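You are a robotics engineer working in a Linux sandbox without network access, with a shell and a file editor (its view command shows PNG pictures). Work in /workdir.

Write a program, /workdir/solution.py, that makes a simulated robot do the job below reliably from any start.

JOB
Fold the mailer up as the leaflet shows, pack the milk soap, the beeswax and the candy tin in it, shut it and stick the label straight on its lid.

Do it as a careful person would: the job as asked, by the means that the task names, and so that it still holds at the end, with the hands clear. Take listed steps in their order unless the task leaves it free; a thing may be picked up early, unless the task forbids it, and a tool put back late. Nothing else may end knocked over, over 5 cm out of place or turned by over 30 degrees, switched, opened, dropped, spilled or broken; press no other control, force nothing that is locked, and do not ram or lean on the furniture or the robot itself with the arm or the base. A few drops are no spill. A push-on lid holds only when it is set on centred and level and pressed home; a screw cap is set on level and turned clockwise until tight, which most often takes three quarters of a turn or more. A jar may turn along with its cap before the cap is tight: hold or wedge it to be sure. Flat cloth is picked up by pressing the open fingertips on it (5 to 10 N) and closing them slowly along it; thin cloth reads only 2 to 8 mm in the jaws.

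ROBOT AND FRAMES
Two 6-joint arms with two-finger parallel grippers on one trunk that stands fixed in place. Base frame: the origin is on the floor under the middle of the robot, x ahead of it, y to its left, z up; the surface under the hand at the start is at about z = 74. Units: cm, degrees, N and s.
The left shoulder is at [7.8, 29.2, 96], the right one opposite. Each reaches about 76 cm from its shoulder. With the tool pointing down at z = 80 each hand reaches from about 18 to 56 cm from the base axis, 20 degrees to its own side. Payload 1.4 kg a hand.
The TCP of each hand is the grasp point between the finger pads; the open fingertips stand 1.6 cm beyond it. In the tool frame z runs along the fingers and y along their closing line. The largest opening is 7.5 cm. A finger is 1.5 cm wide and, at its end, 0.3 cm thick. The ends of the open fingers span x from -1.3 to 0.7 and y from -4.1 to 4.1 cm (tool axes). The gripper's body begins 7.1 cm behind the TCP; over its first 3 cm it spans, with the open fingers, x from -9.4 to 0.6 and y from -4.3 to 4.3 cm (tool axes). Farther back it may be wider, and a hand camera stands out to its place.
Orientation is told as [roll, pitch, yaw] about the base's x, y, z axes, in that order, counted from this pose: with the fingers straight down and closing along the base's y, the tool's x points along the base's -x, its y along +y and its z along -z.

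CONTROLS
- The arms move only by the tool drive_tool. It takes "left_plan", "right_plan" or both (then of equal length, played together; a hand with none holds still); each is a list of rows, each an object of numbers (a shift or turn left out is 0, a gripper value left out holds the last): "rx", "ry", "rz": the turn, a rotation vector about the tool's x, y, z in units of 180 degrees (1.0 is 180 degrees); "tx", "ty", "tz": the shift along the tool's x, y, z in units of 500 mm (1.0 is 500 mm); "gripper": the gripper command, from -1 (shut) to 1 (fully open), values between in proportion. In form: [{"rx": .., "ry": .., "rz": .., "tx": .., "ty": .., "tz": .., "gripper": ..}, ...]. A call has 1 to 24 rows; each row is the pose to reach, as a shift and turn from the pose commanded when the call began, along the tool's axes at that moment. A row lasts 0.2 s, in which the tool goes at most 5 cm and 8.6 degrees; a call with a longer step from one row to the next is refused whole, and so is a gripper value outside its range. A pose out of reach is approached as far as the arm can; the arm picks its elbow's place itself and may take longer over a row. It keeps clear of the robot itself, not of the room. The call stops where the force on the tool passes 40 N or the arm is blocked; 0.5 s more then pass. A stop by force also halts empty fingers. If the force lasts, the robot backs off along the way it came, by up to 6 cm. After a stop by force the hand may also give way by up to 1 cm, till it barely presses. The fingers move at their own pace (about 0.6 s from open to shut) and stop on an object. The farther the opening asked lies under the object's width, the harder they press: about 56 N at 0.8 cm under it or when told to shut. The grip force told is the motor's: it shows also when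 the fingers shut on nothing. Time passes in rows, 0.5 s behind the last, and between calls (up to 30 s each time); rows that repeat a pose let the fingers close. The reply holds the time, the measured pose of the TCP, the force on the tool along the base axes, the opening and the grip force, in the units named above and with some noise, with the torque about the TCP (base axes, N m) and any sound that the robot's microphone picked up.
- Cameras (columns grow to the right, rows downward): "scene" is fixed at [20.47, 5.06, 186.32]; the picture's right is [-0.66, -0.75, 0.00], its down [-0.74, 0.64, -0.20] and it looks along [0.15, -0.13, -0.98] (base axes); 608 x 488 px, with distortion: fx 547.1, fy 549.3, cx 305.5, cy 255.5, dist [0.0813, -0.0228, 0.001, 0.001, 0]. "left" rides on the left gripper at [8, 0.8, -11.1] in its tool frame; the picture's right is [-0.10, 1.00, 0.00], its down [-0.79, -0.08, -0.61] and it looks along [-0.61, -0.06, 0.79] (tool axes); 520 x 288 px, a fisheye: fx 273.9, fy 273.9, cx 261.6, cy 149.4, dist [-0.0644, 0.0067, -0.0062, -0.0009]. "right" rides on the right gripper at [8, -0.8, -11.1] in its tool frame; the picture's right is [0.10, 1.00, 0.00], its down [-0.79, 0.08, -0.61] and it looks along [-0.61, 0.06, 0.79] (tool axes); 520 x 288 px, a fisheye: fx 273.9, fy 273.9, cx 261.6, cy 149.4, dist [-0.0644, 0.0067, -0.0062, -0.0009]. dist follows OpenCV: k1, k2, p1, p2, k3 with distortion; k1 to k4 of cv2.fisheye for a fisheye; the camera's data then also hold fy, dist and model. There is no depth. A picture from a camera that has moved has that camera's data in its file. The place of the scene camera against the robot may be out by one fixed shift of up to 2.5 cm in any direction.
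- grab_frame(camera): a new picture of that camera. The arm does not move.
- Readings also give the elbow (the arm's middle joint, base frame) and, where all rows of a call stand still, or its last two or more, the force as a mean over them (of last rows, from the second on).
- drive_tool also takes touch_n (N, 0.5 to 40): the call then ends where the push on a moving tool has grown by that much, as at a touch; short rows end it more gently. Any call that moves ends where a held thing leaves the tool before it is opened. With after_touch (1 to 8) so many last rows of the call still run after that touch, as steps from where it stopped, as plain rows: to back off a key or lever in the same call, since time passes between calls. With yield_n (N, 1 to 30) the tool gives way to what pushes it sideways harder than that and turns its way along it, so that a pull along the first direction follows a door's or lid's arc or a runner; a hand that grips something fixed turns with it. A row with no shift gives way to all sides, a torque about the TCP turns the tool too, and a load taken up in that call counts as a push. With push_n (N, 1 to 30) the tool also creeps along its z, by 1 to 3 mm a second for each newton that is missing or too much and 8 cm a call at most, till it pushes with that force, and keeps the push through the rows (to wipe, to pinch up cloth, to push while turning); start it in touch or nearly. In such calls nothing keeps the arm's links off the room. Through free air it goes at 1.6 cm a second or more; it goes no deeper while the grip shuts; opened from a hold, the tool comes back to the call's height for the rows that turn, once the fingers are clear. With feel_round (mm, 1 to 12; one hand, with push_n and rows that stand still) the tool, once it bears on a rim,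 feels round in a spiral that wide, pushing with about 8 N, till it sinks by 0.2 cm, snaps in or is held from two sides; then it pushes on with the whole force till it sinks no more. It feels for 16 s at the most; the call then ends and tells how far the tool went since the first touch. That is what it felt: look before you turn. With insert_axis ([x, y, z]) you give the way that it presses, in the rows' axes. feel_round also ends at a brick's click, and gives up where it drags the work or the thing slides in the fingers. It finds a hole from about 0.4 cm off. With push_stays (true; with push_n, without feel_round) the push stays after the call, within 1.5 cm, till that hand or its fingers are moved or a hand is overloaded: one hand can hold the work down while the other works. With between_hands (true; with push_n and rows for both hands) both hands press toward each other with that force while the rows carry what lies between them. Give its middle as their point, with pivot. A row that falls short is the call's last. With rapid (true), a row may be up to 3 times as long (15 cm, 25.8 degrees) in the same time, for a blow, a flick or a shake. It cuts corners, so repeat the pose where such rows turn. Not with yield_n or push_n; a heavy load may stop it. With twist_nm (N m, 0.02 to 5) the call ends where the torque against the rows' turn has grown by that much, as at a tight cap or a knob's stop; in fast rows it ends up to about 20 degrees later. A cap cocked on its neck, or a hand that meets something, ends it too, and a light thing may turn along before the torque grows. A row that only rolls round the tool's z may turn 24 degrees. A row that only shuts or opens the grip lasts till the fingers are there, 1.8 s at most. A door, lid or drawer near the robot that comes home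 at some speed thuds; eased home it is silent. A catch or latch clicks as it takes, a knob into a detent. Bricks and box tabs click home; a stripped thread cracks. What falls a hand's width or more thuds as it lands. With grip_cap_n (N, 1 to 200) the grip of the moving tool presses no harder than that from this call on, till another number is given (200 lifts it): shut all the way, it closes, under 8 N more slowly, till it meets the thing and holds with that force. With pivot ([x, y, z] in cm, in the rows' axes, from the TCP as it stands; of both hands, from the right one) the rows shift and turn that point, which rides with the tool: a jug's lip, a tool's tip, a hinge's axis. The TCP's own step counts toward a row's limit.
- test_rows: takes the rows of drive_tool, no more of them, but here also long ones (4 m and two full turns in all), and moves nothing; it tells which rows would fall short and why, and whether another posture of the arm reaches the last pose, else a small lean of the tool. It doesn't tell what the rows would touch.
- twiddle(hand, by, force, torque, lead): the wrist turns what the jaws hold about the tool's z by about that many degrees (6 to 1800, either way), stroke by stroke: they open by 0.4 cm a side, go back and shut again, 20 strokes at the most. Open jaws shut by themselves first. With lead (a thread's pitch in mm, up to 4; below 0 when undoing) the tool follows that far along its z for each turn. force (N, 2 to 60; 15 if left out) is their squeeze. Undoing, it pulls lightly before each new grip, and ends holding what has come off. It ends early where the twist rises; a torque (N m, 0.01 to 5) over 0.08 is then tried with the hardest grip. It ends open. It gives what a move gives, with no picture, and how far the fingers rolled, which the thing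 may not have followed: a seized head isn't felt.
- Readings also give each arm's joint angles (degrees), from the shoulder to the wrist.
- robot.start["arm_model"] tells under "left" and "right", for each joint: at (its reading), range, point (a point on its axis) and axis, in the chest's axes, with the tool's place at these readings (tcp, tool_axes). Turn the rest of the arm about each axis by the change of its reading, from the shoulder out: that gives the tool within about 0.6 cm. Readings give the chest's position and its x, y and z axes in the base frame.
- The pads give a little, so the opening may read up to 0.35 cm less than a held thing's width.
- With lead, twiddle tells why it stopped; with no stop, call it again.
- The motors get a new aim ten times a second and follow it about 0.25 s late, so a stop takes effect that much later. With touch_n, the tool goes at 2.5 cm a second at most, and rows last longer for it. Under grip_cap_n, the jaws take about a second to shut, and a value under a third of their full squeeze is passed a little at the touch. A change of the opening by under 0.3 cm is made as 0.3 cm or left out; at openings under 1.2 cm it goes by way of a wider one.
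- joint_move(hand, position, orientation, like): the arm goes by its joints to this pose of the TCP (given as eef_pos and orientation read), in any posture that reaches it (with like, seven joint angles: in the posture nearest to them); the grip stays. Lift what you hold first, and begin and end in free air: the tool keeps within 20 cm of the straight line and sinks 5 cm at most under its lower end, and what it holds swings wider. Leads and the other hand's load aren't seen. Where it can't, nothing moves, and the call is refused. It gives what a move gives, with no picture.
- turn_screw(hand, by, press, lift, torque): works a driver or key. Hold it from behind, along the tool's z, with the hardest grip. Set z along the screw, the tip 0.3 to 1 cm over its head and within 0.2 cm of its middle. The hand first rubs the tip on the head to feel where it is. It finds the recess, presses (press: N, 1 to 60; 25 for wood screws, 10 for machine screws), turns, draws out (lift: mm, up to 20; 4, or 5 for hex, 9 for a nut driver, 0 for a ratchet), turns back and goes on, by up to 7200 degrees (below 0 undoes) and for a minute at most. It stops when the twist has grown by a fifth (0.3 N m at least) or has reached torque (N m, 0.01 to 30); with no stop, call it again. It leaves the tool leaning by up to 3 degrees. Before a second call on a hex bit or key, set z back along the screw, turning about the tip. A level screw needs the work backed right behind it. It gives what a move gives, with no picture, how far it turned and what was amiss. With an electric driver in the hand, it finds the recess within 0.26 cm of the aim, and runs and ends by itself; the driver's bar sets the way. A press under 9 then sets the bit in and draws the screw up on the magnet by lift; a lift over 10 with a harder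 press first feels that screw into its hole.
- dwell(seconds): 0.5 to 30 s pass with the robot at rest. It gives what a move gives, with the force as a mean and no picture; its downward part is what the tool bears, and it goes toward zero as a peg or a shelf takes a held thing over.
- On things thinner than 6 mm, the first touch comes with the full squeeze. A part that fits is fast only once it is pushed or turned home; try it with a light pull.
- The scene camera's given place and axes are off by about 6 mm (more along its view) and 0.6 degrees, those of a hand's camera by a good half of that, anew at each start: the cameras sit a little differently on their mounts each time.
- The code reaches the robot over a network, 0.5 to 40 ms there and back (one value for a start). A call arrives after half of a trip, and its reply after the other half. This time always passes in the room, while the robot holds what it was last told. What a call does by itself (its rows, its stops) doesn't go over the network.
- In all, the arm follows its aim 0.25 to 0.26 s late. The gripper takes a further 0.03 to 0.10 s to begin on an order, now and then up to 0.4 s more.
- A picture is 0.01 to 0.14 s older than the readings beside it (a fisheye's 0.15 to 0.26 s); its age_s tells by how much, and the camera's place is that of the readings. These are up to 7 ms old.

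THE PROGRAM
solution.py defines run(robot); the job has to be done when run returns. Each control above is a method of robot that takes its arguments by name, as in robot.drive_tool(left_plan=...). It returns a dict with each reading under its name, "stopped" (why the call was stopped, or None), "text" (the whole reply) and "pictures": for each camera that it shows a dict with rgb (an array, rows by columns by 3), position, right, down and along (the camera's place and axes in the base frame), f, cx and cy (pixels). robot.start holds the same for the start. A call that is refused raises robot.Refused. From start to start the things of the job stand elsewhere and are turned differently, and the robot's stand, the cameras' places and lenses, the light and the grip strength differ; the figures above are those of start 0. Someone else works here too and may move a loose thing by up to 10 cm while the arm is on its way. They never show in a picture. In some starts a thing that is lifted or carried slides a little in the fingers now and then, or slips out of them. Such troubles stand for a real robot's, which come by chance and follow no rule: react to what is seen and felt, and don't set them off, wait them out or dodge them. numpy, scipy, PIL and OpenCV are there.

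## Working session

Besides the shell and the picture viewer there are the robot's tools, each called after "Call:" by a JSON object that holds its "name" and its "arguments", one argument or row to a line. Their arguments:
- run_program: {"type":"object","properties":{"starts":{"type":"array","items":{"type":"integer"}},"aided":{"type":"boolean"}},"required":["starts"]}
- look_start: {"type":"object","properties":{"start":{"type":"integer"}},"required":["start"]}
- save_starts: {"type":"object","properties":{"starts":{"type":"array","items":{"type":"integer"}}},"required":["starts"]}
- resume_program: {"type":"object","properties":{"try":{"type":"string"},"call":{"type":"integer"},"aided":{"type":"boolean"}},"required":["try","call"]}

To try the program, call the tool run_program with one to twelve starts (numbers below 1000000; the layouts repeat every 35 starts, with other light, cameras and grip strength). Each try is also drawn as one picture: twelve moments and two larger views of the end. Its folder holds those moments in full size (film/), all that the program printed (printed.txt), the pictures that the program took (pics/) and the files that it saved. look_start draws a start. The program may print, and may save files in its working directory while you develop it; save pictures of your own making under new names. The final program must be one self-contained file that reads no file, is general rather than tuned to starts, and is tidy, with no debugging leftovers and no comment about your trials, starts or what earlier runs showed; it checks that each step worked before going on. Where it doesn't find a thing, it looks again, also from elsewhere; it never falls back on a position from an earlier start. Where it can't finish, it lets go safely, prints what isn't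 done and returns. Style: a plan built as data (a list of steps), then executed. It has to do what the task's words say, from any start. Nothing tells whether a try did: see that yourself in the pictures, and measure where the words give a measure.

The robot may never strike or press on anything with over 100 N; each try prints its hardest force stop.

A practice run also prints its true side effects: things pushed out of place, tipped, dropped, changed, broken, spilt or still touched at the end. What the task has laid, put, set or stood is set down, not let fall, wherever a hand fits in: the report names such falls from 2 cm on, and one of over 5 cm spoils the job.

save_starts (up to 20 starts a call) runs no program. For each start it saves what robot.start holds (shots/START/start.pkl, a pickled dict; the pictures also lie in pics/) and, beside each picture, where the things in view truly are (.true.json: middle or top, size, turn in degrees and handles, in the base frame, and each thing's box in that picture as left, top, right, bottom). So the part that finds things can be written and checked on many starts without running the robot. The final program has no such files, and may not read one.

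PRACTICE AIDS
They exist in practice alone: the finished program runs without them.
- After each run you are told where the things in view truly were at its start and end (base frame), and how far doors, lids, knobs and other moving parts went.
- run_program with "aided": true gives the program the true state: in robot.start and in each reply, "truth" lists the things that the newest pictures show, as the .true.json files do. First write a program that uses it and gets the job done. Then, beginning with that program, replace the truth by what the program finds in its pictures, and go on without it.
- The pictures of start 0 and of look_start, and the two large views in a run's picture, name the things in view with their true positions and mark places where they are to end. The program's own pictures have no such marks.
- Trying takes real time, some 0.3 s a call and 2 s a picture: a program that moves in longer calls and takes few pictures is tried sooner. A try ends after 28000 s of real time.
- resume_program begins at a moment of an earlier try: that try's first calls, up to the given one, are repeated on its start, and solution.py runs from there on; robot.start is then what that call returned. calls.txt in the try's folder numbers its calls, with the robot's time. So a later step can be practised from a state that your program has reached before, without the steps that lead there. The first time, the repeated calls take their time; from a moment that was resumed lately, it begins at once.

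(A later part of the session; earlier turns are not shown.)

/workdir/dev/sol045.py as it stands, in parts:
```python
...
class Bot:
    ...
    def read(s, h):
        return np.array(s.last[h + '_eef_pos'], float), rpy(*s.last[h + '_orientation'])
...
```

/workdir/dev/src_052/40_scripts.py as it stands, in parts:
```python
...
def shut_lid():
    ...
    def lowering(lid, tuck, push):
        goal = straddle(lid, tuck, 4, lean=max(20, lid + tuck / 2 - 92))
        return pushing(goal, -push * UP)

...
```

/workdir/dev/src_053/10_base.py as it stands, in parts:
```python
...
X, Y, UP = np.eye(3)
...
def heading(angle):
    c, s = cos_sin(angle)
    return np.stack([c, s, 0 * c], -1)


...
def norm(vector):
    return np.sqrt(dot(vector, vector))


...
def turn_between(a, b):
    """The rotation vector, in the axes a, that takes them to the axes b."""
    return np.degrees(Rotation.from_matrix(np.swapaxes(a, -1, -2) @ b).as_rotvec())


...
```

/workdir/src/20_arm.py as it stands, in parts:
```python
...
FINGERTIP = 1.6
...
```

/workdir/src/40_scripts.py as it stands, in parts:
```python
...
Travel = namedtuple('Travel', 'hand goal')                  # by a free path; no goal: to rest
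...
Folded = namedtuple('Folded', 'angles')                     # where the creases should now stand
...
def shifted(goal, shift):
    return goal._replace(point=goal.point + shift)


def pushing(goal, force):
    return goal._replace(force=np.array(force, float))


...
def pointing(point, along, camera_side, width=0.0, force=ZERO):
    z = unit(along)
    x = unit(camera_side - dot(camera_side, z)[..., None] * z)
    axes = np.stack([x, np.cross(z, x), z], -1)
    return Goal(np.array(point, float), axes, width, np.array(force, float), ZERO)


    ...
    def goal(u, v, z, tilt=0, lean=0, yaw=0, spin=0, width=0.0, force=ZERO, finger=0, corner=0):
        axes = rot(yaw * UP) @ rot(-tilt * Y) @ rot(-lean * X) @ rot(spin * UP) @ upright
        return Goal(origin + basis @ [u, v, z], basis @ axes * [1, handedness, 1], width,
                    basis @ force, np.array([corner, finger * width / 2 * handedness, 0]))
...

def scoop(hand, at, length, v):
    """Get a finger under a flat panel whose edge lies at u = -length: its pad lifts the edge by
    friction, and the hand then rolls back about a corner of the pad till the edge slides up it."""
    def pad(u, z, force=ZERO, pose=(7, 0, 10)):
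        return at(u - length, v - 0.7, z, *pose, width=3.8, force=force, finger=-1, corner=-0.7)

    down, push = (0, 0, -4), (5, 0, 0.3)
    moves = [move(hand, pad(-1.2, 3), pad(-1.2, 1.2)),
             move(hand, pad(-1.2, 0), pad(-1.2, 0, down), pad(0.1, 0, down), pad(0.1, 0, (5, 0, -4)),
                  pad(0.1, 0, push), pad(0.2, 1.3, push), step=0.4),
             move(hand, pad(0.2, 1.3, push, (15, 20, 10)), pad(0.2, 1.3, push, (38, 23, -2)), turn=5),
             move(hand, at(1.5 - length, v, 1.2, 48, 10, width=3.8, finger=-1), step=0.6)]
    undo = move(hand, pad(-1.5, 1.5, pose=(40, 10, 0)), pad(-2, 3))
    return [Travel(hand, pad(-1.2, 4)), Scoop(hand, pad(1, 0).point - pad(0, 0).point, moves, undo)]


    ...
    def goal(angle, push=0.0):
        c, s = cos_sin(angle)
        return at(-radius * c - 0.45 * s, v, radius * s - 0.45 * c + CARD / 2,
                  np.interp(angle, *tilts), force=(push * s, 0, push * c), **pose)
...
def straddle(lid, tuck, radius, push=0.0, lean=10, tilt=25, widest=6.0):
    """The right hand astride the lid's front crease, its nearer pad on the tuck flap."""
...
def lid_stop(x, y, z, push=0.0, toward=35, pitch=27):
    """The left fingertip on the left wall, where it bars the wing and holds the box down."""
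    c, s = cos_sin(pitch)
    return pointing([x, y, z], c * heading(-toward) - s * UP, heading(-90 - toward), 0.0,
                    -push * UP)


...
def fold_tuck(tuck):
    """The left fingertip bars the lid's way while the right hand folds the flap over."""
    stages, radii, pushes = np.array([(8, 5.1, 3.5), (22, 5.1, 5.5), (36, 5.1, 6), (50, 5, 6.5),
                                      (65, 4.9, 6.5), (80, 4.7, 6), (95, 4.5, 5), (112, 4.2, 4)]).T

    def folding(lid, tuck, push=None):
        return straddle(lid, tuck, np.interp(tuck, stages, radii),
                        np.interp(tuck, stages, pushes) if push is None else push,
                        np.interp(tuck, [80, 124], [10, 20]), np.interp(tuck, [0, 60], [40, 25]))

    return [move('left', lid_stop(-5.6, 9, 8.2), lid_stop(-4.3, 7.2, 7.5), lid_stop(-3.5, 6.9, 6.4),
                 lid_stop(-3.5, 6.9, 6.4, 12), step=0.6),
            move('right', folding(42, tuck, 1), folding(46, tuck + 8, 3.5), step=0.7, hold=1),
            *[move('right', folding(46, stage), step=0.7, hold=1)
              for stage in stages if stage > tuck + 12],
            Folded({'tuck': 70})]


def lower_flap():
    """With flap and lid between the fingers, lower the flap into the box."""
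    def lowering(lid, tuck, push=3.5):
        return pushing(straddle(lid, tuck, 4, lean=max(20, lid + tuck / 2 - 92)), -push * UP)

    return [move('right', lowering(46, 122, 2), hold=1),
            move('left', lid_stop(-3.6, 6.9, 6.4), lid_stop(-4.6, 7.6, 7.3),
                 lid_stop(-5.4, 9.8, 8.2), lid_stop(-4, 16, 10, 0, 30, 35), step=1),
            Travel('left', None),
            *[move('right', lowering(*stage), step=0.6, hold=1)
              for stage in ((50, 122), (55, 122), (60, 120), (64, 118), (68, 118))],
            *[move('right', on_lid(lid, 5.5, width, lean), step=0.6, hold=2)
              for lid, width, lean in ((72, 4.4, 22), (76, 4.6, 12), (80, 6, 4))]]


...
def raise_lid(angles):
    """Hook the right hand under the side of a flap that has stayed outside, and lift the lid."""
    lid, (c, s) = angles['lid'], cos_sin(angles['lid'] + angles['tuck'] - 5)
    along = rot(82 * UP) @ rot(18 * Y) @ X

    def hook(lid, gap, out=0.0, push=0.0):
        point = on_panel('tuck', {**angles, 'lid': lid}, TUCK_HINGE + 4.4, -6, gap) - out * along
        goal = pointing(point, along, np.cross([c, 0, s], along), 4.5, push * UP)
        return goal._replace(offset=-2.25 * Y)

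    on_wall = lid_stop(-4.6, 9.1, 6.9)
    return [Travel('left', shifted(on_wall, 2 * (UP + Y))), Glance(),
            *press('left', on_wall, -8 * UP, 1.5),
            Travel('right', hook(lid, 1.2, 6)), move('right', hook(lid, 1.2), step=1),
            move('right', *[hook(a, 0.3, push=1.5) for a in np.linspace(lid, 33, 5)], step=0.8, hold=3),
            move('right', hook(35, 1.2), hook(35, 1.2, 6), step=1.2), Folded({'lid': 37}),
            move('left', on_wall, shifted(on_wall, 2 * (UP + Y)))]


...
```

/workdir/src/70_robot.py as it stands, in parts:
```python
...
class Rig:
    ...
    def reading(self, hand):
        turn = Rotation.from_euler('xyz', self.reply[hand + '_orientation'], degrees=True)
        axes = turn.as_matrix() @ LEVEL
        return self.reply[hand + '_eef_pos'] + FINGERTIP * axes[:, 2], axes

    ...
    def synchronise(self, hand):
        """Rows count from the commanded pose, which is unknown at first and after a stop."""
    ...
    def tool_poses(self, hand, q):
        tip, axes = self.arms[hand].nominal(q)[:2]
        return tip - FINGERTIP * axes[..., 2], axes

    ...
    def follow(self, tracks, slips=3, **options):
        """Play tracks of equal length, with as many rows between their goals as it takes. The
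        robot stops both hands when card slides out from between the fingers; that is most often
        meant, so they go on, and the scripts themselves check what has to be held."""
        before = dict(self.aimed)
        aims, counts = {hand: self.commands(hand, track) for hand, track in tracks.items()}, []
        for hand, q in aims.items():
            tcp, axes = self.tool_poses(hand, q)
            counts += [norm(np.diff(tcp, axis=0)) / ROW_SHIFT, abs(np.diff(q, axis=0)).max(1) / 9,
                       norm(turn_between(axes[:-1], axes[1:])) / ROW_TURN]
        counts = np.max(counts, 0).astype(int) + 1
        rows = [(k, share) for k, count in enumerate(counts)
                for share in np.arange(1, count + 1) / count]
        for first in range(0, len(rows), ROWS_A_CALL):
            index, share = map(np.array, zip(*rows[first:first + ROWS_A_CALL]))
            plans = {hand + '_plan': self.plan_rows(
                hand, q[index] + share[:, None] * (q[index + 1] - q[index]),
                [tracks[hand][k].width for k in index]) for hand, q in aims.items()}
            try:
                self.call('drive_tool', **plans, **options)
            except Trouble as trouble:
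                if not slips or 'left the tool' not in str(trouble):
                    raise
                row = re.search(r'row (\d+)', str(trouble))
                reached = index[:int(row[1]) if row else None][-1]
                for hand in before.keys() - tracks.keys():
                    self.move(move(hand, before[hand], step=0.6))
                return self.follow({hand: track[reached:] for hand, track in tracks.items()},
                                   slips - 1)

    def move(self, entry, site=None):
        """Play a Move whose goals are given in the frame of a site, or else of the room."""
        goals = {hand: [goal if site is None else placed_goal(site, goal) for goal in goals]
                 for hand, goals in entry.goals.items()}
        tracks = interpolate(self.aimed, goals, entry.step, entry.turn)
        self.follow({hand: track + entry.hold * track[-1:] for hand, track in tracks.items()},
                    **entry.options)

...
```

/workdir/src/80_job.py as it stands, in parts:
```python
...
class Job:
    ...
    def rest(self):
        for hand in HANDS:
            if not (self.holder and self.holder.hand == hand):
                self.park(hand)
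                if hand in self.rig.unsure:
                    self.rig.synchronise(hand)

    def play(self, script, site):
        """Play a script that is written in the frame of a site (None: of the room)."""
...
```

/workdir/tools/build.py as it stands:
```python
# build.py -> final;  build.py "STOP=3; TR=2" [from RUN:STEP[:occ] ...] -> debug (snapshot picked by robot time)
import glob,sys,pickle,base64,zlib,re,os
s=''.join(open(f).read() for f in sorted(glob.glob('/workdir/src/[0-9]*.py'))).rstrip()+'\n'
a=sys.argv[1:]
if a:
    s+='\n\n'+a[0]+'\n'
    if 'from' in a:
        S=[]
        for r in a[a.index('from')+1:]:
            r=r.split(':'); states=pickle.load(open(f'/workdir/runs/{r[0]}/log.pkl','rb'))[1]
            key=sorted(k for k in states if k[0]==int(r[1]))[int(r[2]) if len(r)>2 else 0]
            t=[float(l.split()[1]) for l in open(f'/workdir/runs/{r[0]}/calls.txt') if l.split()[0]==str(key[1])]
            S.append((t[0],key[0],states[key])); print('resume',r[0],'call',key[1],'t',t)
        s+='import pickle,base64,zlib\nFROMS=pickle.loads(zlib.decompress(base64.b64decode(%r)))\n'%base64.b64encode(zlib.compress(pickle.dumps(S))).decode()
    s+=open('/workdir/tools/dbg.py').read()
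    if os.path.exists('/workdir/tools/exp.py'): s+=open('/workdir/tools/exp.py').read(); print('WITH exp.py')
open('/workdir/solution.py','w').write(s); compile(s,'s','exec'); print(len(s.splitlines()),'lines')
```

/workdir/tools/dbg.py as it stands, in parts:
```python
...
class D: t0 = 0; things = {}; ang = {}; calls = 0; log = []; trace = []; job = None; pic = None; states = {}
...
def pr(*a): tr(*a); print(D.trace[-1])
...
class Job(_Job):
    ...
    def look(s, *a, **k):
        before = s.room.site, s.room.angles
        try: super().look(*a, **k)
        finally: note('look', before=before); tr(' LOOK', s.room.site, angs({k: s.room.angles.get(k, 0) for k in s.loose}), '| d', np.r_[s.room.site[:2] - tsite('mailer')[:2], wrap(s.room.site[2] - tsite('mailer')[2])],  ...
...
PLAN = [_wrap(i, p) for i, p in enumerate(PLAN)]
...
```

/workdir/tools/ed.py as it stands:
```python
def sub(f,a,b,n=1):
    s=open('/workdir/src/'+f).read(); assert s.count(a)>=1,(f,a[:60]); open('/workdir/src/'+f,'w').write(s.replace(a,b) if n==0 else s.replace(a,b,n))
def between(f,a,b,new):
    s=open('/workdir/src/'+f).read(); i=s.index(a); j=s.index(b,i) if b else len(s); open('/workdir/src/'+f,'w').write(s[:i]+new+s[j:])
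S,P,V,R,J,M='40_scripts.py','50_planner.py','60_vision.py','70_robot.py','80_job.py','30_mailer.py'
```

```bash
cd /workdir; grep -n "out of reach' not in" dev/src_053/70_robot.py; for k in 14 18 20 15; do echo "== $k"; grep -E "^ *[0-9]+ #[0-9]+    [lr] \[|TROUBLE" runs/052_start$k/trace.txt | sed -E 's/(back|front|Lbe|Lfe|Li|Lo|Lt|Rbe|Rfe|Ri|Ro|Rt|Lw|Rw) -?[0-9]+ //g' | awk '/tuck/' | head -19 | cut -c1-130; done
```

```text
64:                if hand + '_plan' in arguments or 'out of reach' not in reason:
== 14
 443 #185    l [-4.4  0.  18.1] err[-0.1  0.1 -0.2] F[ 1  3 -2] w4.52 g1 | M[40.4  3.5 83. ] t0 lid 9 tuck 3 
 974 #432    r [-6.3  0.  17.4] err[ 0.3 -0.3  0.3] F[ 4 -1  5] w5.97 g0 | M[42.6  6.4  2. ] t0 lid 41 tuck 17 
 975 #433    r [-6.9 -0.  16.3] err[ 0.2 -0.3 -0.3] F[ 3 -1  4] w5.97 g0 | M[42.6  6.4  2. ] t0 lid 41 tuck 38 
 976 #434    r [-7.3 -0.  15.1] err[ 0.5 -0.3 -0.5] F[ 0 -1  3] w5.97 g0 | M[42.6  6.4  2. ] t0 lid 41 tuck 54 
 977 #435    r [-7.2  0.  13.9] err[ 0.8 -0.3 -0.5] F[ 0 -1  4] w5.98 g0 | M[42.6  6.4  2. ] t0 lid 41 tuck 70 
 978 #436    r [-6.9 -0.  12.6] err[ 1.1 -0.3 -0.4] F[-2 -2  4] w5.68 g0 | M[42.6  6.4  2. ] t0 lid 41 tuck 86 
 979 #437    r [-6.1  0.  11.6] err[ 1.3 -0.5 -0.3] F[-3 -2  2] w5.99 g1 | M[42.6  6.4  2. ] t0 lid 41 tuck 100 
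 981 #438    r [-5.2 -0.  10.8] err[ 1.1 -0.4 -0.1] F[-1  0  2] w5.41 g1 | M[42.6  6.4  2. ] t0 lid 40 tuck 113 
 982 #439    r [-4.  -0.  10.4] err[ 1.1 -0.3  0.4] F[1 1 2] w4.63 g1 | M[42.6  6.4  2. ] t0 lid 38 tuck 127 
 983 #440    r [-3.2  0.  10.4] err[ 0.4 -0.1  0.4] F[3 1 2] w3.82 g3 | M[42.6  6.4  2. ] t0 lid 38 tuck 132 
 986 #441    l [-4. 16. 10.] err[-0.1  0.   0. ] F[ 0 -1 -2] w0.0 g45 | M[42.6  6.4  2. ] t0 lid 38 tuck 132 
 988 #442    r [-3.5  0.   9.7] err[ 0.3 -0.1  0.3] F[ 1 -1  5] w4.03 g2 | M[42.6  6.4  2. ] t0 lid 41 tuck 132 
 990 #443    r [-3.7 -0.   8.9] err[ 0.3 -0.1  0.5] F[1 0 4] w4.06 g2 | M[42.5  6.4  2. ] t0 lid 46 tuck 132 
 992 #444    r [-4.  -0.   8.1] err[ 0.3 -0.1  0.4] F[1 0 3] w4.21 g3 | M[42.5  6.4  2. ] t0 lid 51 tuck 131 
 993 #445    r [-4.2 -0.   7.4] err[ 0.3 -0.1  0.4] F[2 1 4] w4.41 g3 | M[42.5  6.4  2. ] t0 lid 55 tuck 129 
 995 #446    r [-1.7 -0.  10.2] err[ 0.4 -0.2  0. ] F[ 0 -1  2] w4.92 g3 | M[41.3  6.3  1. ] t0 lid 56 tuck 118 
 997 #447    r [-1.9  0.   9.8] err[ 0.7 -0.2  0.3] F[-1 -1  3] w5.99 g1 | M[41.3  6.3  1. ] t0 lid 56 tuck 102 
 998 #448    r [-2.2  0.   9. ] err[ 1.2 -0.1  0.6] F[-1 -2  4] w7.41 g0 | M[41.2  6.3  1. ] t0 lid 59 tuck 82 
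 999 #449    r [-2.5  0.   7.9] err[ 0.7 -0.2 -0. ] F[2 0 5] w7.41 g1 | M[41.2  6.3  1. ] t0 lid 79 tuck 78 
== 18
 289 #139    l [-4.4  0.  18.1] err[-0.1  0.1 -0.3] F[2 3 0] w4.51 g0 | M[39.8  7.1 94. ] t0 lid 9 tuck 3 
 854 #398    r [-6.3 -0.  17.4] err[-0.3 -0.2 -0.3] F[2 0 3] w5.94 g0 | M[44.7 -0.9  0. ] t0 lid 47 tuck 11 
 855 #399    r [-6.9  0.  16.3] err[-0.3 -0.2 -0.6] F[2 0 4] w5.94 g0 | M[44.7 -0.9  0. ] t0 lid 47 tuck 27 
 856 #400    r [-7.3 -0.  15.1] err[-0.1 -0.2 -0.7] F[ 1 -1  4] w5.94 g0 | M[44.7 -0.9  0. ] t0 lid 47 tuck 43 
 858 #401    r [-7.2 -0.  13.9] err[ 0.1 -0.3 -0.8] F[-2 -1  4] w5.96 g0 | M[44.7 -0.9  0. ] t0 lid 47 tuck 57 
 859 #402    r [-6.9 -0.  12.6] err[ 0.3 -0.4 -0.5] F[-4 -2  3] w5.59 g1 | M[44.7 -0.9  0. ] t0 lid 47 tuck 69 
 860 #403    r [-6.1  0.  11.6] err[ 0.5 -0.4 -0.4] F[-2  1  4] w5.92 g2 | M[44.7 -0.9  0. ] t0 lid 48 tuck 83 
 861 #404    r [-5.2  0.  10.8] err[ 0.7 -0.3 -0.3] F[-1  1  2] w5.54 g1 | M[44.7 -0.9  0. ] t0 lid 48 tuck 101 
 863 #405    r [-4.   0.  10.4] err[ 0.7 -0.3  0.2] F[-1  0  3] w4.73 g0 | M[44.7 -0.9  0. ] t0 lid 47 tuck 116 
 864 #406    r [-3.2 -0.  10.4] err[-0.1 -0.1  0.1] F[1 0 3] w3.85 g4 | M[44.8 -0.9  0. ] t0 lid 46 tuck 123 
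 867 #407    l [-4. 16. 10.] err[-0.2  0.1  0.1] F[ 0  0 -2] w0.0 g44 | M[44.8 -0.9  0. ] t0 lid 46 tuck 123 
 869 #408    r [-3.5 -0.   9.7] err[-0.  -0.   0.2] F[-1  0  6] w4.18 g2 | M[44.8 -0.9  0. ] t0 lid 48 tuck 120 
 870 #409    r [-3.7  0.   8.9] err[-0.2 -0.   0.1] F[-1  0  4] w4.18 g3 | M[44.8 -0.9  0. ] t0 lid 55 tuck 120 
 871 #410    r [-4.   0.   8.1] err[-0.1 -0.   0.1] F[1 1 4] w4.18 g3 | M[44.8 -0.9  0. ] t0 lid 60 tuck 120 
 873 #411    r [-4.2  0.   7.4] err[-0.1 -0.1 -0. ] F[1 1 3] w4.33 g3 | M[44.8 -0.9  0. ] t0 lid 65 tuck 116 
 875 #412    r [-1.7  0.  10.2] err[ 0.  -0.4 -0.3] F[-1 -1  1] w5.19 g0 | M[44.2 -1.   0. ] t0 lid 65 tuck 106 
 876 #413    r [-1.9  0.   9.8] err[ 0.3 -0.4 -0.1] F[-1 -1  3] w6.01 g0 | M[44.1 -1.   0. ] t0 lid 66 tuck 105 
 878 #414    r [-2.2 -0.   9. ] err[ 0.7 -0.3  0. ] F[ 0 -1  2] w7.41 g0 | M[44.1 -1.   0. ] t0 lid 71 tuck 104 
 879 #415    r [-2.5  0.   7.9] err[ 0.6 -0.2 -0.3] F[ 3 -1  5] w7.41 g1 | M[44.1 -1.   0. ] t0 lid 83 tuck 96 
== 20
 352 #155    l [-4.4 -0.  18.1] err[-0.1  0.1 -0.1] F[ 0 -1  1] w4.49 g0 | M[39.9 13.2 83. ] t0 lid 10 tuck 3 
 933 #417    r [-6.3  0.  17.4] err[-0.1 -0.3  0.1] F[4 1 3] w6.01 g0 | M[42.2  1.7  1. ] t0 lid 44 tuck 13 
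 935 #418    r [-6.9  0.  16.3] err[-0.1 -0.3 -0.4] F[ 3 -1  3] w6.01 g0 | M[42.2  1.7  1. ] t0 lid 44 tuck 32 
 936 #419    r [-7.3  0.  15.1] err[ 0.1 -0.3 -0.3] F[0 0 4] w6.04 g0 | M[42.2  1.7  1. ] t0 lid 44 tuck 44 
 937 #420    r [-7.2 -0.  13.9] err[ 0.3 -0.3 -0.5] F[ 0 -2  3] w6.04 g0 | M[42.2  1.7  1. ] t0 lid 44 tuck 61 
 938 #421    r [-6.9 -0.  12.6] err[ 0.7 -0.4 -0.4] F[-3 -2  4] w5.74 g0 | M[42.2  1.7  1. ] t0 lid 44 tuck 76 
 939 #422    r [-6.1 -0.  11.6] err[ 0.5 -0.5 -0.1] F[-5  0  3] w5.78 g2 | M[42.2  1.7  1. ] t0 lid 44 tuck 87 
 940 #423    r [-5.2  0.  10.8] err[ 0.6 -0.4  0.1] F[-1  0  3] w5.48 g1 | M[42.2  1.7  1. ] t0 lid 45 tuck 102 
 941 #424    r [-4.  -0.  10.4] err[ 0.7 -0.4  0.4] F[-2  0  2] w4.72 g1 | M[42.2  1.7  1. ] t0 lid 44 tuck 117 
 942 #425    r [-3.2 -0.  10.4] err[ 0.  -0.2  0.4] F[0 1 2] w4.06 g2 | M[42.2  1.7  1. ] t0 lid 44 tuck 123 
 946 #426    l [-4. 16. 10.] err[ 0.  -0.1  0.1] F[ 0  0 -1] w0.0 g40 | M[42.2  1.7  1. ] t0 lid 44 tuck 123 
 947 #427    r [-3.5 -0.   9.7] err[ 0.  -0.2  0.4] F[-1  0  7] w4.06 g3 | M[42.2  1.7  1. ] t0 lid 47 tuck 124 
 948 #428    r [-3.7  0.   8.9] err[ 0.  -0.2  0.5] F[0 0 4] w4.06 g3 | M[42.2  1.7  1. ] t0 lid 52 tuck 125 
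 949 #429    r [-4.   0.   8.1] err[ 0.  -0.2  0.4] F[ 0 -1  5] w4.16 g3 | M[42.3  1.7  1. ] t0 lid 57 tuck 124 
 951 #430    r [-4.2 -0.   7.4] err[ 0.  -0.2  0.4] F[1 0 2] w4.36 g3 | M[42.3  1.7  2. ] t0 lid 60 tuck 122 
 953 #431    r [-1.7 -0.  10.2] err[ 0.2 -0.3  0.1] F[0 0 1] w5.12 g1 | M[41.5  1.6  1. ] t0 lid 61 tuck 106 
 954 #432    r [-1.9  0.   9.8] err[ 0.4 -0.3  0.2] F[-1 -1  3] w6.01 g1 | M[41.5  1.6  1. ] t0 lid 62 tuck 106 
 956 #433    r [-2.2 -0.   9. ] err[ 0.7 -0.3  0.3] F[ 0 -1  3] w7.42 g0 | M[41.5  1.6  1. ] t0 lid 68 tuck 104 
 957 #434    r [-2.5 -0.   7.9] err[ 0.5 -0.3 -0.2] F[1 0 5] w7.42 g1 | M[41.5  1.6  1. ] t0 lid 82 tuck 97 
== 15
 449 #189    l [-4.4  0.  18.1] err[-0.1  0.2 -0.2] F[1 0 0] w4.51 g0 | M[39.2 15.1 87. ] t0 lid 9 tuck 3 
1059 #470    r [-6.3 -0.  17.4] err[-0.5 -0.4 -0.5] F[3 1 3] w5.98 g0 | M[44.8 -0.5 -2. ] t0 lid 48 tuck 12 
1061 #471    r [-6.9  0.  16.3] err[-0.4 -0.4 -0.8] F[ 1 -2  4] w5.98 g0 | M[44.8 -0.5 -2. ] t0 lid 48 tuck 27 
1062 #472    r [-7.3 -0.  15.1] err[-0.2 -0.4 -0.9] F[ 0 -1  3] w5.98 g0 | M[44.8 -0.5 -2. ] t0 lid 48 tuck 40 
1063 #473    r [-7.2  0.  13.9] err[-0.1 -0.4 -1. ] F[-1 -1  3] w5.98 g0 | M[44.8 -0.5 -2. ] t0 lid 48 tuck 53 
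1064 #474    r [-6.9 -0.  12.6] err[ 0.1 -0.5 -0.4] F[-3 -2  4] w5.7 g1 | M[44.8 -0.5 -2. ] t0 lid 48 tuck 61 
1065 #475    r [-6.1  0.  11.6] err[ 0.2 -0.5 -0.1] F[-4 -1  3] w5.7 g1 | M[44.8 -0.5 -2. ] t0 lid 50 tuck 72 
1066 #476    r [-5.2 -0.  10.8] err[ 0.6 -0.5 -0.3] F[-1  2  3] w5.44 g1 | M[44.8 -0.5 -2. ] t0 lid 50 tuck 92 
1068 #477    r [-4.   0.  10.4] err[ 0.4 -0.4  0.3] F[-2  0  2] w4.67 g1 | M[44.8 -0.5 -2. ] t0 lid 49 tuck 104 
1069 #478    r [-1.3 -0.1 11.9] err[0. 0. 0.] F[-1  0  1] w4.0 g1 | M[45.  -0.5 -3. ] t0 lid 45 tuck 110 
1069 #478 TROUBLE stopped in row 2 (right hand): the held thing left the tool; the commanded pose is now the measured one | M[45. 
1071 #480    l [-3.5  6.7  7. ] err[ 0.1 -0.2  0.3] F[-2  1  3] w1.15 g0 | M[45.  -0.5 -3. ] t0 lid 42 tuck 112 
1072 #481    l [-7.9  9.8 10.6] err[-0.3  0.2 -0.8] F[ 0 -1 -3] w1.22 g0 | M[45.  -0.5 -2. ] t0 lid 43 tuck 112 
1081 #485    r [-1.3 -0.1 11.9] err[0.2 0.1 0.1] F[-1 -1  2] w5.22 g0 | M[45.3 -0.5 -2. ] t0 lid 41 tuck 103 
1083 #486    r [-3.2 -2.6 18. ] err[-0.4 -0.2 -0.7] F[ 0  1 -1] w5.22 g0 | M[45.3 -0.6 -2. ] t0 lid 36 tuck 66 
1110 #496    l [ 6.2 12.1 12.9] err[ 0.  -0.1  0.1] F[-1  1  0] w3.58 g0 r [  6.2 -12.1  12.9] err[-0.1  0.2  0.1] F[-2 -1  1] w3.
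1112 #497    l [ 6.2 12.1 12.9] err[ 0.2 -0.1  0. ] F[-3  0 -1] w0.0 g41 r [  6.2 -12.1  12.9] err[0.1 0.2 0.1] F[-3  0  0] w0.0 g
1112 #497 TROUBLE the left hand is 0.0 cm open | M[45.3 -0.6 -2. ] t0 lid 36 tuck 66
1114 #499    l [ 6.2 12.1 12.9] err[ 0.2 -0.1 -0.1] F[-2  1  0] w1.22 g0 | M[45.3 -0.6 -2. ] t0 lid 36 tuck 66 
```

```bash
cd /workdir; cat > /tmp/e.py <<'EOF'
exec(open('/workdir/tools/ed.py').read())
sub(R,"""                    self.move(move(hand, before[hand], step=0.6))
""","""                    self.move(bearing_down(hand, before[hand]))
""")
sub(S,"""def scoop(hand, at, length, v):""","""def bearing_down(hand, goal):
    \"\"\"Build up a goal's force so slowly that the robot does not take the arm for blocked.\"\"\"
    shares = np.linspace(1, 0, int(norm(goal.force) / 1.5) + 1)[::-1]
    return move(hand, *[pushing(goal, share * goal.force) for share in shares])


def scoop(hand, at, length, v):""")
sub(S,"""    return pointing([x, y, z], c * heading(-toward) - s * UP, heading(-90 - toward), 0.0,
                    -push * UP)""","""    return pointing([x, y, z], c * heading(-toward) - s * UP, heading(-90 - toward), 0.0,
                    -push * (UP + X / 5))""")
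sub(S,"np.linspace(lid, 33, 5)], step=0.8, hold=3),\n            move('right', hook(35, 1.2), hook(35, 1.2, 6), step=1.2), Folded({'lid': 37}),","np.linspace(lid, 43, 5)], step=0.8, hold=3),\n            move('right', hook(45, 1.2), hook(45, 1.2, 6), step=1.2), Folded({'lid': 40}),")
sub(S,"""        return pushing(straddle(lid, tuck, 4, lean=max(20, lid + tuck / 2 - 92)), -push * UP)""",
"""        goal = straddle(lid, tuck, 4, lean=max(20, lid + tuck / 2 - 92))
        return pushing(shifted(goal, 0.25 * X), -push * UP)""")
sub(S,"move('right', lowering(46, 122, 2), hold=1),","move('right', lowering(47, 122, 2), hold=1),")
sub(S,"""            *[move('right', folding(46, stage), step=0.7, hold=1)
""","""            *[move('right', folding(47, stage), step=0.7, hold=1)
""")
EOF
python3 /tmp/e.py; python3 tools/build.py "STOP=99; TR=2; TMAX=330" from 053_start0:25
```

```text
resume 053_start0 call 404 t [869.4]
2622 lines
```

Call:
{"name": "resume_program", "arguments": {
  "try": "053_start0",
  "call": 404,
  "aided": true
}}

```text
start 0: the program ran to its end; ended at 990 s after 55 calls; force stops 0; side effects: none; picture: runs/056_start0/film.png
truly, at the start (base frame, cm): mailer middle [33.0, 0.0, 74.1], turned -77.0 degrees; milk soap middle [46.2, 25.9, 75.0], turned 151.0 degrees; mailer inside top [33.3, 0.1, 74.3], turned -77.0 degrees; beeswax middle [61.9, 18.4, 74.8], turned 33.0 degrees; candy tin middle [34.1, 38.8, 74.9], turned -42.0 degrees; label middle [40.0, -45.0, 81.5], turned -114.0 degrees; mailer front wall middle [24.3, -2.0, 74.1], turned to 0.0 degrees (shut 90.0, open 0.0); mailer right front ear middle [27.0, -13.2, 74.1], turned to -0.0 degrees (shut 90.0, open 0.0); mailer right outer wall middle [35.8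, -12.2, 74.1], turned to -0.0 degrees (shut 90.0, open 0.0); mailer right wall top middle [36.6, -15.7, 74.1], turned to 0.0 degrees (shut 90.0, open 0.0); mailer left front ear middle [21.8, 9.2, 74.1], turned to -0.0 degrees (shut 90.0, open 0.0); mailer left inner wall middle [28.5, 19.2, 74.1], turned to 0.0 degrees (shut 90.0, open 0.0); mailer left wall top middle [29.3, 15.8, 74.1], turned to 0.0 degrees (shut 90.0, open 0.0); mailer left outer wall middle [30.1, 12.3, 74.1], turned to -0.0 degrees (shut 90.0, open 0.0); mailer back wall middle [41.6, 2.0, 74.1], turned to -0.0 degrees (shut 90.0, open 0.0); mailer right inner wall middle [37.4, -19.2, 74.1], turned to 0.0 degrees (shut 90.0, open 0.0)
truly, at the end (base frame, cm): mailer middle [41.7, -4.3, 74.1], turned -104.0 degrees; milk soap middle [40.8, -8.9, 75.3], turned 168.0 degrees; mailer inside top [42.1, -4.4, 74.3], turned -104.0 degrees; beeswax middle [43.2, 1.4, 75.1], turned -21.0 degrees; candy tin middle [41.5, -3.2, 75.2], turned -139.0 degrees; label middle [40.0, -45.0, 81.5], turned -114.0 degrees; label feeder middle [43.5, -46.5, 77.7], turned -114.0 degrees; mailer right lid wing middle [41.1, -13.9, 85.2], turned to 60.3 degrees (shut 90.0, open 0.0); mailer right wall top middle [39.5, -13.1, 80.7], turned to 89.1 degrees (shut 90.0, open 0.0); mailer right outer wall middle [39.4, -13.4, 77.4], turned to 89.6 degrees (shut 90.0, open 0.0); mailer right inner wall middle [39.6, -12.7, 77.5], turned to 90.3 degrees (shut 90.0, open 0.0)
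truly, parts that move: mailer front wall turns from 90 (shut) to 0 (open) degrees: 0 at the start, 0 to 90.3 on the way, 90.2 at the end; mailer right front ear turns from 90 (shut) to 0 (open) degrees: -0 at the start, -0 to -0 on the way, -0 at the end; mailer right outer wall turns from 90 (shut) to 0 (open) degrees: -0 at the start, -0 to 89.6 on the way, 89.6 at the end; mailer right wall top turns from 90 (shut) to 0 (open) degrees: 0 at the start, 0 to 89.1 on the way, 89.1 at the end; mailer left front ear turns from 90 (shut) to 0 (open) degrees: -0 at the start, -0 to -0 on the way, -0 at the end; mailer left inner wall turns from 90 (shut) to 0 (open) degrees: 0 at the start, 0 to 90.6 on the way, 90.3 at the end; mailer left wall top turns from 90 (shut) to 0 (open) degrees: 0 at the start, 0 to 89.1 on the way, 89 at the end; mailer left outer wall turns from 90 (shut) to 0 (open) degrees: -0 at the start, -0 to 89.6 on the way, 89.6 at the end
Trouble in "shut the lid with its wings and its flap inside": stopped in row 18 (left hand): the arm was blocked (hand on something outside); the commanded pose is now the measured one
 920 #426 TROUBLE stopped in row 18 (left hand): the arm was blocked (hand on something outside); the commanded pose is now the measured one | M[43.4 -4.4 -5. ] t0 Lw 88 lid 37 Rw 88 tuck 5
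Trouble in "shut the lid with its wings and its flap inside": stopped in row 18 (left hand): the arm was blocked (hand on something outside); the commanded pose is now the measured one
 971 #449 TROUBLE stopped in row 18 (left hand): the arm was blocked (hand on something outside); the commanded pose is now the measured one | M[ 42.   -4.4 -15. ] t0 Lw 85 lid 27 Rw 84
Not done: shut the lid with its wings and its flap inside; peel the label off; lay the label on the lid; press the label down
 990 #459 END M[ 41.7  -4.3 -14. ] t0 Lw 61 lid 18 Rw 60 milk soap inM [ 0.2 -4.7  1.3] yaw 2 tilt 0 beeswax inM [0.1 5.9 1.1] yaw -7 tilt 0 candy tin inM [-0.5  1.   1.2] yaw 55 tilt 0 label inM [  8.2 -39.9   7.5] yaw -10 tilt 0
```

```bash
cd /workdir; cut -c1-170 runs/056_start0/trace.txt | sed -n '12,50p'; sed -n '424,428p;447,450p' runs/056_start0/calls.txt
```

```text
 908 #421    r [-4.6 -2.  21.2] err[-0.3 -0.  -0.2] F[ 0 -1  0] w2.02 g0 | M[43.7 -4.1 -1. ] t0 Lw 92 lid 40 Rw 88 
 909 #422    r [-4.6 -2.  19. ] err[0.  0.1 0.1] F[ 1 -1  2] w1.99 g0 | M[43.7 -4.1 -1. ] t0 Lw 92 lid 40 Rw 88 
 911 #423    l [-1.3  8.1  8.7] err[ 0.  -0.1 -0.1] F[-1 -1  2] w1.42 g0 | M[43.7 -4.1 -1. ] t0 Lw 88 lid 40 Rw 88 
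 912 #424    l [-5.8  8.   9.6] err[0.  0.1 0. ] F[ 1  0 -2] w1.42 g0 | M[43.7 -4.1 -1. ] t0 Lw 88 lid 40 Rw 88 
 915 #425    l [-6.  12.5  9.5] err[-0.1  0.  -0.3] F[-1  0  1] w0.0 g43 | M[43.7 -4.1 -1. ] t0 Lw 88 lid 40 Rw 88 
 920 #426    l [-3.4  6.5  7.5] err[0. 0. 0.] F[ 1 -1  0] w0.0 g44 | M[43.4 -4.4 -5. ] t0 Lw 88 lid 37 Rw 88 tuck 5 
 920 #426 TROUBLE stopped in row 18 (left hand): the arm was blocked (hand on something outside); the commanded pose is now the measured one | M[43.4 -4.4 -5. ] t0 Lw 88 
 921 #428    l [-3.4  6.5  7.5] err[ 0. -0. -0.] F[-1  1  1] w1.2 g0 | M[43.4 -4.4 -5. ] t0 Lw 87 lid 37 Rw 88 tuck 4 
 923 #429    l [-7.8  9.8 10.9] err[-0.2  0.4 -0.8] F[ 0  0 -1] w1.2 g0 | M[43.2 -4.3 -4. ] t0 Lw 87 lid 37 Rw 88 tuck 4 
 924 #430    r [-3.4 -1.8 19.3] err[0.1 0.  0. ] F[1 0 0] w3.19 g0 | M[43.2 -4.3 -4. ] t1 Lw 88 lid 38 Rw 88 tuck 4 
 926 #431    r [-4.2 -6.1 24.5] err[ 0.1 -0.1 -0.1] F[ 1  1 -2] w3.19 g0 | M[43.2 -4.3 -4. ] t0 Lw 82 lid 24 Rw 82 
 933 #433    travel l [21.6 45.6 99. ] | M[43.2 -4.3 -4. ] t0 Lw 82 lid 24 Rw 82
 937 #434    travel r [ 21.6 -45.6  99. ] | M[43.2 -4.3 -4. ] t0 Lw 82 lid 24 Rw 82
 940 #437    travel l [21.6 45.6 99. ] | M[43.2 -4.3 -4. ] t0 Lw 82 lid 24 Rw 82
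 940 #438    travel r [ 21.6 -45.6  99. ] | M[43.2 -4.3 -4. ] t0 Lw 82 lid 24 Rw 82
 946 #439    travel r [ 43.  -23.1  90.7] | M[43.2 -4.3 -4. ] t0 Lw 82 lid 24 Rw 82
 952 #442    travel r [ 21.6 -45.6  99. ] | M[43.2 -4.3 -4. ] t0 Lw 82 lid 24 Rw 82
 952 #443  LOOK [43.5 -4.2 -4.7] Lw 84 lid 27 Rw 82 tuck -5 | d [ 0.3  0.1 -0.7] M[43.2 -4.3 -4. ] t0 Lw 82 lid 24 Rw 82
 952 #443 STEP 24 place the box for closing
 952 #443 STEP 25 shut the lid with its wings and its flap inside
 958 #444    travel r [42.1 -6.1 97.5] | M[43.2 -4.3 -4. ] t0 Lw 82 lid 24 Rw 82
 964 #447    travel l [38.6  8.7 83.5] | M[43.2 -4.3 -4. ] t0 Lw 82 lid 24 Rw 82
 966 #448    r [-4.6 -2.  19. ] err[1.4 0.6 1.7] F[2 0 3] w1.99 g0 | M[43.6 -4.1 -6. ] t4 Lw 85 lid 27 Rw 85 tuck 9 
 971 #449    l [-3.1  6.6  7.5] err[0. 0. 0.] F[1 1 0] w0.0 g44 | M[ 42.   -4.4 -15. ] t0 Lw 85 lid 27 Rw 84 
 971 #449 TROUBLE stopped in row 18 (left hand): the arm was blocked (hand on something outside); the commanded pose is now the measured one | M[ 42.   -4.4 -15. ] t0 Lw 
 973 #451    l [-3.1  6.6  7.5] err[-0.1 -0.  -0.2] F[0 0 0] w1.2 g0 | M[ 42.   -4.4 -15. ] t0 Lw 84 lid 27 Rw 84 
 974 #452    l [-7.6  9.8 11. ] err[-0.4  0.4 -1.1] F[ 0  0 -1] w1.2 g0 | M[ 41.8  -4.3 -14. ] t0 Lw 84 lid 26 Rw 84 
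 976 #453    r [-2.  -1.4 21. ] err[0.  0.  0.1] F[ 1  1 -1] w3.19 g0 | M[ 41.8  -4.3 -14. ] t1 Lw 85 lid 27 Rw 85 tuck 3 
 977 #454    r [-3.1 -5.8 25.9] err[-0.3  0.  -0.1] F[-1  0 -2] w3.19 g0 | M[ 41.7  -4.3 -14. ] t0 Lw 61 lid 18 Rw 60 
 984 #456    travel l [21.6 45.6 99. ] | M[ 41.7  -4.3 -14. ] t0 Lw 61 lid 18 Rw 60
 989 #457    travel r [ 21.6 -45.6  99. ] | M[ 41.7  -4.3 -14. ] t0 Lw 61 lid 18 Rw 60
 990 #459 END M[ 41.7  -4.3 -14. ] t0 Lw 61 lid 18 Rw 60 milk soap inM [ 0.2 -4.7  1.3] yaw 2 tilt 0 beeswax inM [0.1 5.9 1.1] yaw -7 tilt 0 candy tin inM [-0.5  1.   1.2
424 911.8 s drive_tool
425 914.9 s drive_tool
426 919.5 s drive_tool
427 919.5 s grab_frame
428 921.1 s drive_tool
447 964.2 s drive_tool
448 966.4 s drive_tool
449 971.2 s drive_tool
450 971.2 s grab_frame
```

```bash
cd /workdir; grep -h -o "the arm was blocked[^;]*" -r runs/*/printed.txt | sort | uniq -c; grep -l "the arm was blocked" runs/*/printed.txt | tr '\n' ' '; grep -h -E "^ *[0-9]+ #[0-9]+    r \[-2.5 +-?0. +0.3\]" runs/053_start*/trace.txt | cut -c1-90 | awk 'NR%3==2' | head -12; grep -h -B1 "blocked" runs/049_start*/trace.txt | cut -c1-170 | head
```

```text
      5 the arm was blocked
      1 the arm was blocked (forearm on something outside)
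     16 the arm was blocked (hand on something outside)
runs/031_start28/printed.txt runs/034_start28/printed.txt runs/046_start2/printed.txt runs/049_start10/printed.txt runs/049_start6/printed.txt runs/049_start7/printed.txt runs/054_start0/printed.txt runs/055_start0/printed.txt runs/056_start0/printed.txt  528 #208    r [-2.5  0.   0.3] err[ 0.   0.4 -0.6] F[-3  1 23] w0.0 g38 | M[38.9 16.1 94.
 371 #161    r [-2.5  0.   0.3] err[-0.1  0.4 -0.4] F[-4  3 25] w0.0 g45 | M[44.5  7.6 87.
 448 #183    r [-2.5 -0.   0.3] err[ 0.   0.6 -0.7] F[-1  0 21] w0.0 g43 | M[37.1 12.9 96.
 420 #175    r [-2.5  0.   0.3] err[ 0.   0.2 -0.5] F[-1 -1 21] w0.0 g44 | M[43.3  6.7 94.
 995 #454    l [0.9 7.2 7. ] err[0. 0. 0.] F[0 0 5] w0.2 | M[49.5 -0.2  9. ] t1 back 88 front 91 Lbe 92 Lfe 90 Li 71 Lo 78 Lt 49 Lw 100 Rbe 90 Rfe 90 Ri 90 Ro 90 Rt 89 Rw
 995 #454 TROUBLE stopped in row 8 (left hand): the arm was blocked; the commanded pose is now the measured one | M[49.5 -0.2  9. ] t1 back 88 front 91 Lbe 92 Lfe 90 Li 7
--
 219 #99    l [-4.2 14.7  0.2] err[0. 0. 0.] F[0 1 2] w0.0 r [  5.4 -15.8   0.3] err[0. 0. 0.] F[-2 -2  5] w0.0 | M[33.1  8.4 58. ] t0  
 219 #99 TROUBLE stopped in row 7 (right hand): the arm was blocked (hand on something outside); the commanded pose is now the measured one | M[33.1  8.4 58. ] t0 
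--
 278 #120    l [10.2 12.2 -0.1] err[0. 0. 0.] F[0 1 0] w0.0 r [ -9.  -14.4   0.3] err[0. 0. 0.] F[-2  1  5] w0.0 | M[32.2  8.4 64. ] t0  
 278 #120 TROUBLE stopped in row 13 (right hand): the arm was blocked (hand on something outside); the commanded pose is now the measured one | M[32.2  8.4 64. ] t0 
--
 332 #140    l [21.3 10.9 -0.1] err[0. 0. 0.] F[-1  0  0] w0.0 r [ -7.7 -14.2   0.2] err[0. 0. 0.] F[-2  0  6] w0.0 | M[31.3  8.4 63. ] t0 Lbe 3 Lw 4 
```

```bash
cd /workdir; cat > /tmp/e.py <<'EOF'
exec(open('/workdir/tools/ed.py').read())
sub(S,"-push * (UP + X / 5))","-push * UP)")
sub(S,"lid_stop(-3.5, 6.9, 6.4, 12), step=0.6)","lid_stop(-3.5, 6.9, 6.4, 9), step=0.6)")
EOF
python3 /tmp/e.py
cat > tools/exp.py <<'EOF'
def _probe(job):
    site = job.room.site; rig = job.rig
    def lag(h):
        tcp, ax = rig.tool_poses(h, rig.sent[h]); tip, a = rig.reading(h)
        return '%.1f cm %.1f deg' % (norm(tcp - (tip - FINGERTIP * a[:, 2])), norm(turn_between(ax, a)))
    def attempt(name, h, script):
        try: job.play(script, site); pr('PROBE', name, 'ok', lag(h))
        except Trouble as t: pr('PROBE', name, str(t)[:60])
    g = lambda f: lid_stop(-3.5, 6.9, 6.4, f); up = shifted(g(0), UP)
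    job.play([Travel('left', shifted(g(0), 3 * UP + 2 * Y))], site)
    attempt('slow 1N/row to 15', 'left', [move('left', up, g(0), step=0.6), move('left', *[g(f) for f in range(1, 16)])])
    job.play([move('left', shifted(g(0), 1.5 * UP))], site); rig.synchronise('left')
    attempt('to 8 hold 6', 'left', [move('left', up, g(0), g(8), step=0.6, hold=6)])
    for f in (10, 12, 14): attempt('single row %d' % f, 'left', [move('left', g(f))])
    job.play([move('left', g(0), shifted(g(0), 3 * UP + 2 * Y))], site); rig.synchronise('left')
    job.rest(); job.look()
_old = PLAN[25].action; _done = []
def _new(job):
    if not _done and not D.skip > 25: _done.append(1); _probe(job)
    _old(job)
PLAN[25] = PLAN[25]._replace(action=_new)
EOF
python3 tools/build.py "STOP=99; TR=2; TMAX=360" from 053_start0:25
```

```text
resume 053_start0 call 404 t [869.4]
WITH exp.py
2643 lines
```

Call:
{"name": "resume_program", "arguments": {
  "try": "053_start0",
  "call": 404,
  "aided": true
}}

```text
start 0: the program ran to its end; ended at 1046 s after 92 calls; force stops 0; side effects: none; picture: runs/057_start0/film.png
truly, at the start (base frame, cm): mailer middle [33.0, 0.0, 74.1], turned -77.0 degrees; milk soap middle [46.2, 25.9, 75.0], turned 151.0 degrees; mailer inside top [33.3, 0.1, 74.3], turned -77.0 degrees; beeswax middle [61.9, 18.4, 74.8], turned 33.0 degrees; candy tin middle [34.1, 38.8, 74.9], turned -42.0 degrees; label middle [40.0, -45.0, 81.5], turned -114.0 degrees; mailer front wall middle [24.3, -2.0, 74.1], turned to 0.0 degrees (shut 90.0, open 0.0); mailer right front ear middle [27.0, -13.2, 74.1], turned to -0.0 degrees (shut 90.0, open 0.0); mailer right outer wall middle [35.8, -12.2, 74.1], turned to -0.0 degrees (shut 90.0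, open 0.0); mailer right wall top middle [36.6, -15.7, 74.1], turned to 0.0 degrees (shut 90.0, open 0.0); mailer left front ear middle [21.8, 9.2, 74.1], turned to -0.0 degrees (shut 90.0, open 0.0); mailer left inner wall middle [28.5, 19.2, 74.1], turned to 0.0 degrees (shut 90.0, open 0.0); mailer left wall top middle [29.3, 15.8, 74.1], turned to 0.0 degrees (shut 90.0, open 0.0); mailer left outer wall middle [30.1, 12.3, 74.1], turned to -0.0 degrees (shut 90.0, open 0.0); mailer back wall middle [41.6, 2.0, 74.1], turned to -0.0 degrees (shut 90.0, open 0.0); mailer right inner wall middle [37.4, -19.2, 74.1], turned to 0.0 degrees (shut 90.0, open 0.0)
truly, at the end (base frame, cm): mailer inside top [43.7, -4.0, 74.3], turned -94.0 degrees; label middle [40.0, -45.0, 81.5], turned -114.0 degrees; label feeder middle [43.5, -46.5, 77.7], turned -114.0 degrees; mailer right wall top middle [42.6, -13.0, 80.7], turned to 89.1 degrees (shut 90.0, open 0.0)
truly, parts that move: mailer front wall turns from 90 (shut) to 0 (open) degrees: 0 at the start, 0 to 90.3 on the way, 89.4 at the end; mailer right front ear turns from 90 (shut) to 0 (open) degrees: -0 at the start, -0 to -0 on the way, -0 at the end; mailer right outer wall turns from 90 (shut) to 0 (open) degrees: -0 at the start, -0 to 89.6 on the way, 89.6 at the end; mailer right wall top turns from 90 (shut) to 0 (open) degrees: 0 at the start, 0 to 89.1 on the way, 89.1 at the end; mailer left front ear turns from 90 (shut) to 0 (open) degrees: -0 at the start, -0 to -0 on the way, -0 at the end; mailer left inner wall turns from 90 (shut) to 0 (open) degrees: 0 at the start, 0 to 90.6 on the way, 86.2 at the end; mailer left wall top turns from 90 (shut) to 0 (open) degrees: 0 at the start, 0 to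 94.1 on the way, 93.1 at the end; mailer left outer wall turns from 90 (shut) to 0 (open) degrees: -0 at the start, -0 to 90.4 on the way, 89.6 at the end
 883 #410 PROBE slow 1N/row to 15 stopped in row 15 (left hand): the arm was blocked (hand on 
 888 #413 PROBE to 8 hold 6 ok 7.2 cm 14.2 deg
 889 #414 PROBE single row 10 ok 8.8 cm 17.5 deg
 889 #415 PROBE single row 12 ok 10.5 cm 20.9 deg
 891 #416 PROBE single row 14 stopped in row 1 (left hand): the arm was blocked (hand on s
Trouble in "shut the lid with its wings and its flap inside": the wings and the flap are not all inside the box
 999 #471 TROUBLE the wings and the flap are not all inside the box | M[43.1 -4.1 -4. ] t0 Lw 89 lid 91 Rw 89 tuck 88
Trouble in "shut the lid with its wings and its flap inside": the wings and the flap are not all inside the box
1044 #493 TROUBLE the wings and the flap are not all inside the box | M[43.1 -4.1 -4. ] t0 Lw 89 lid 92 Rw 89 tuck 88
Not done: shut the lid with its wings and its flap inside; peel the label off; lay the label on the lid; press the label down
1046 #496 END M[43.1 -4.1 -4. ] t0 Lw 89 lid 92 Rw 89 tuck 88 milk soap inM [ 0.1 -4.7  1.3] yaw 2 tilt 0 beeswax inM [-0.1  5.9  1.1] yaw -6 tilt 0 candy tin inM [-0.6  1.   1.2] yaw 55 tilt 0 label inM [ -0.2 -41.    7.5] yaw -20 tilt 0
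```

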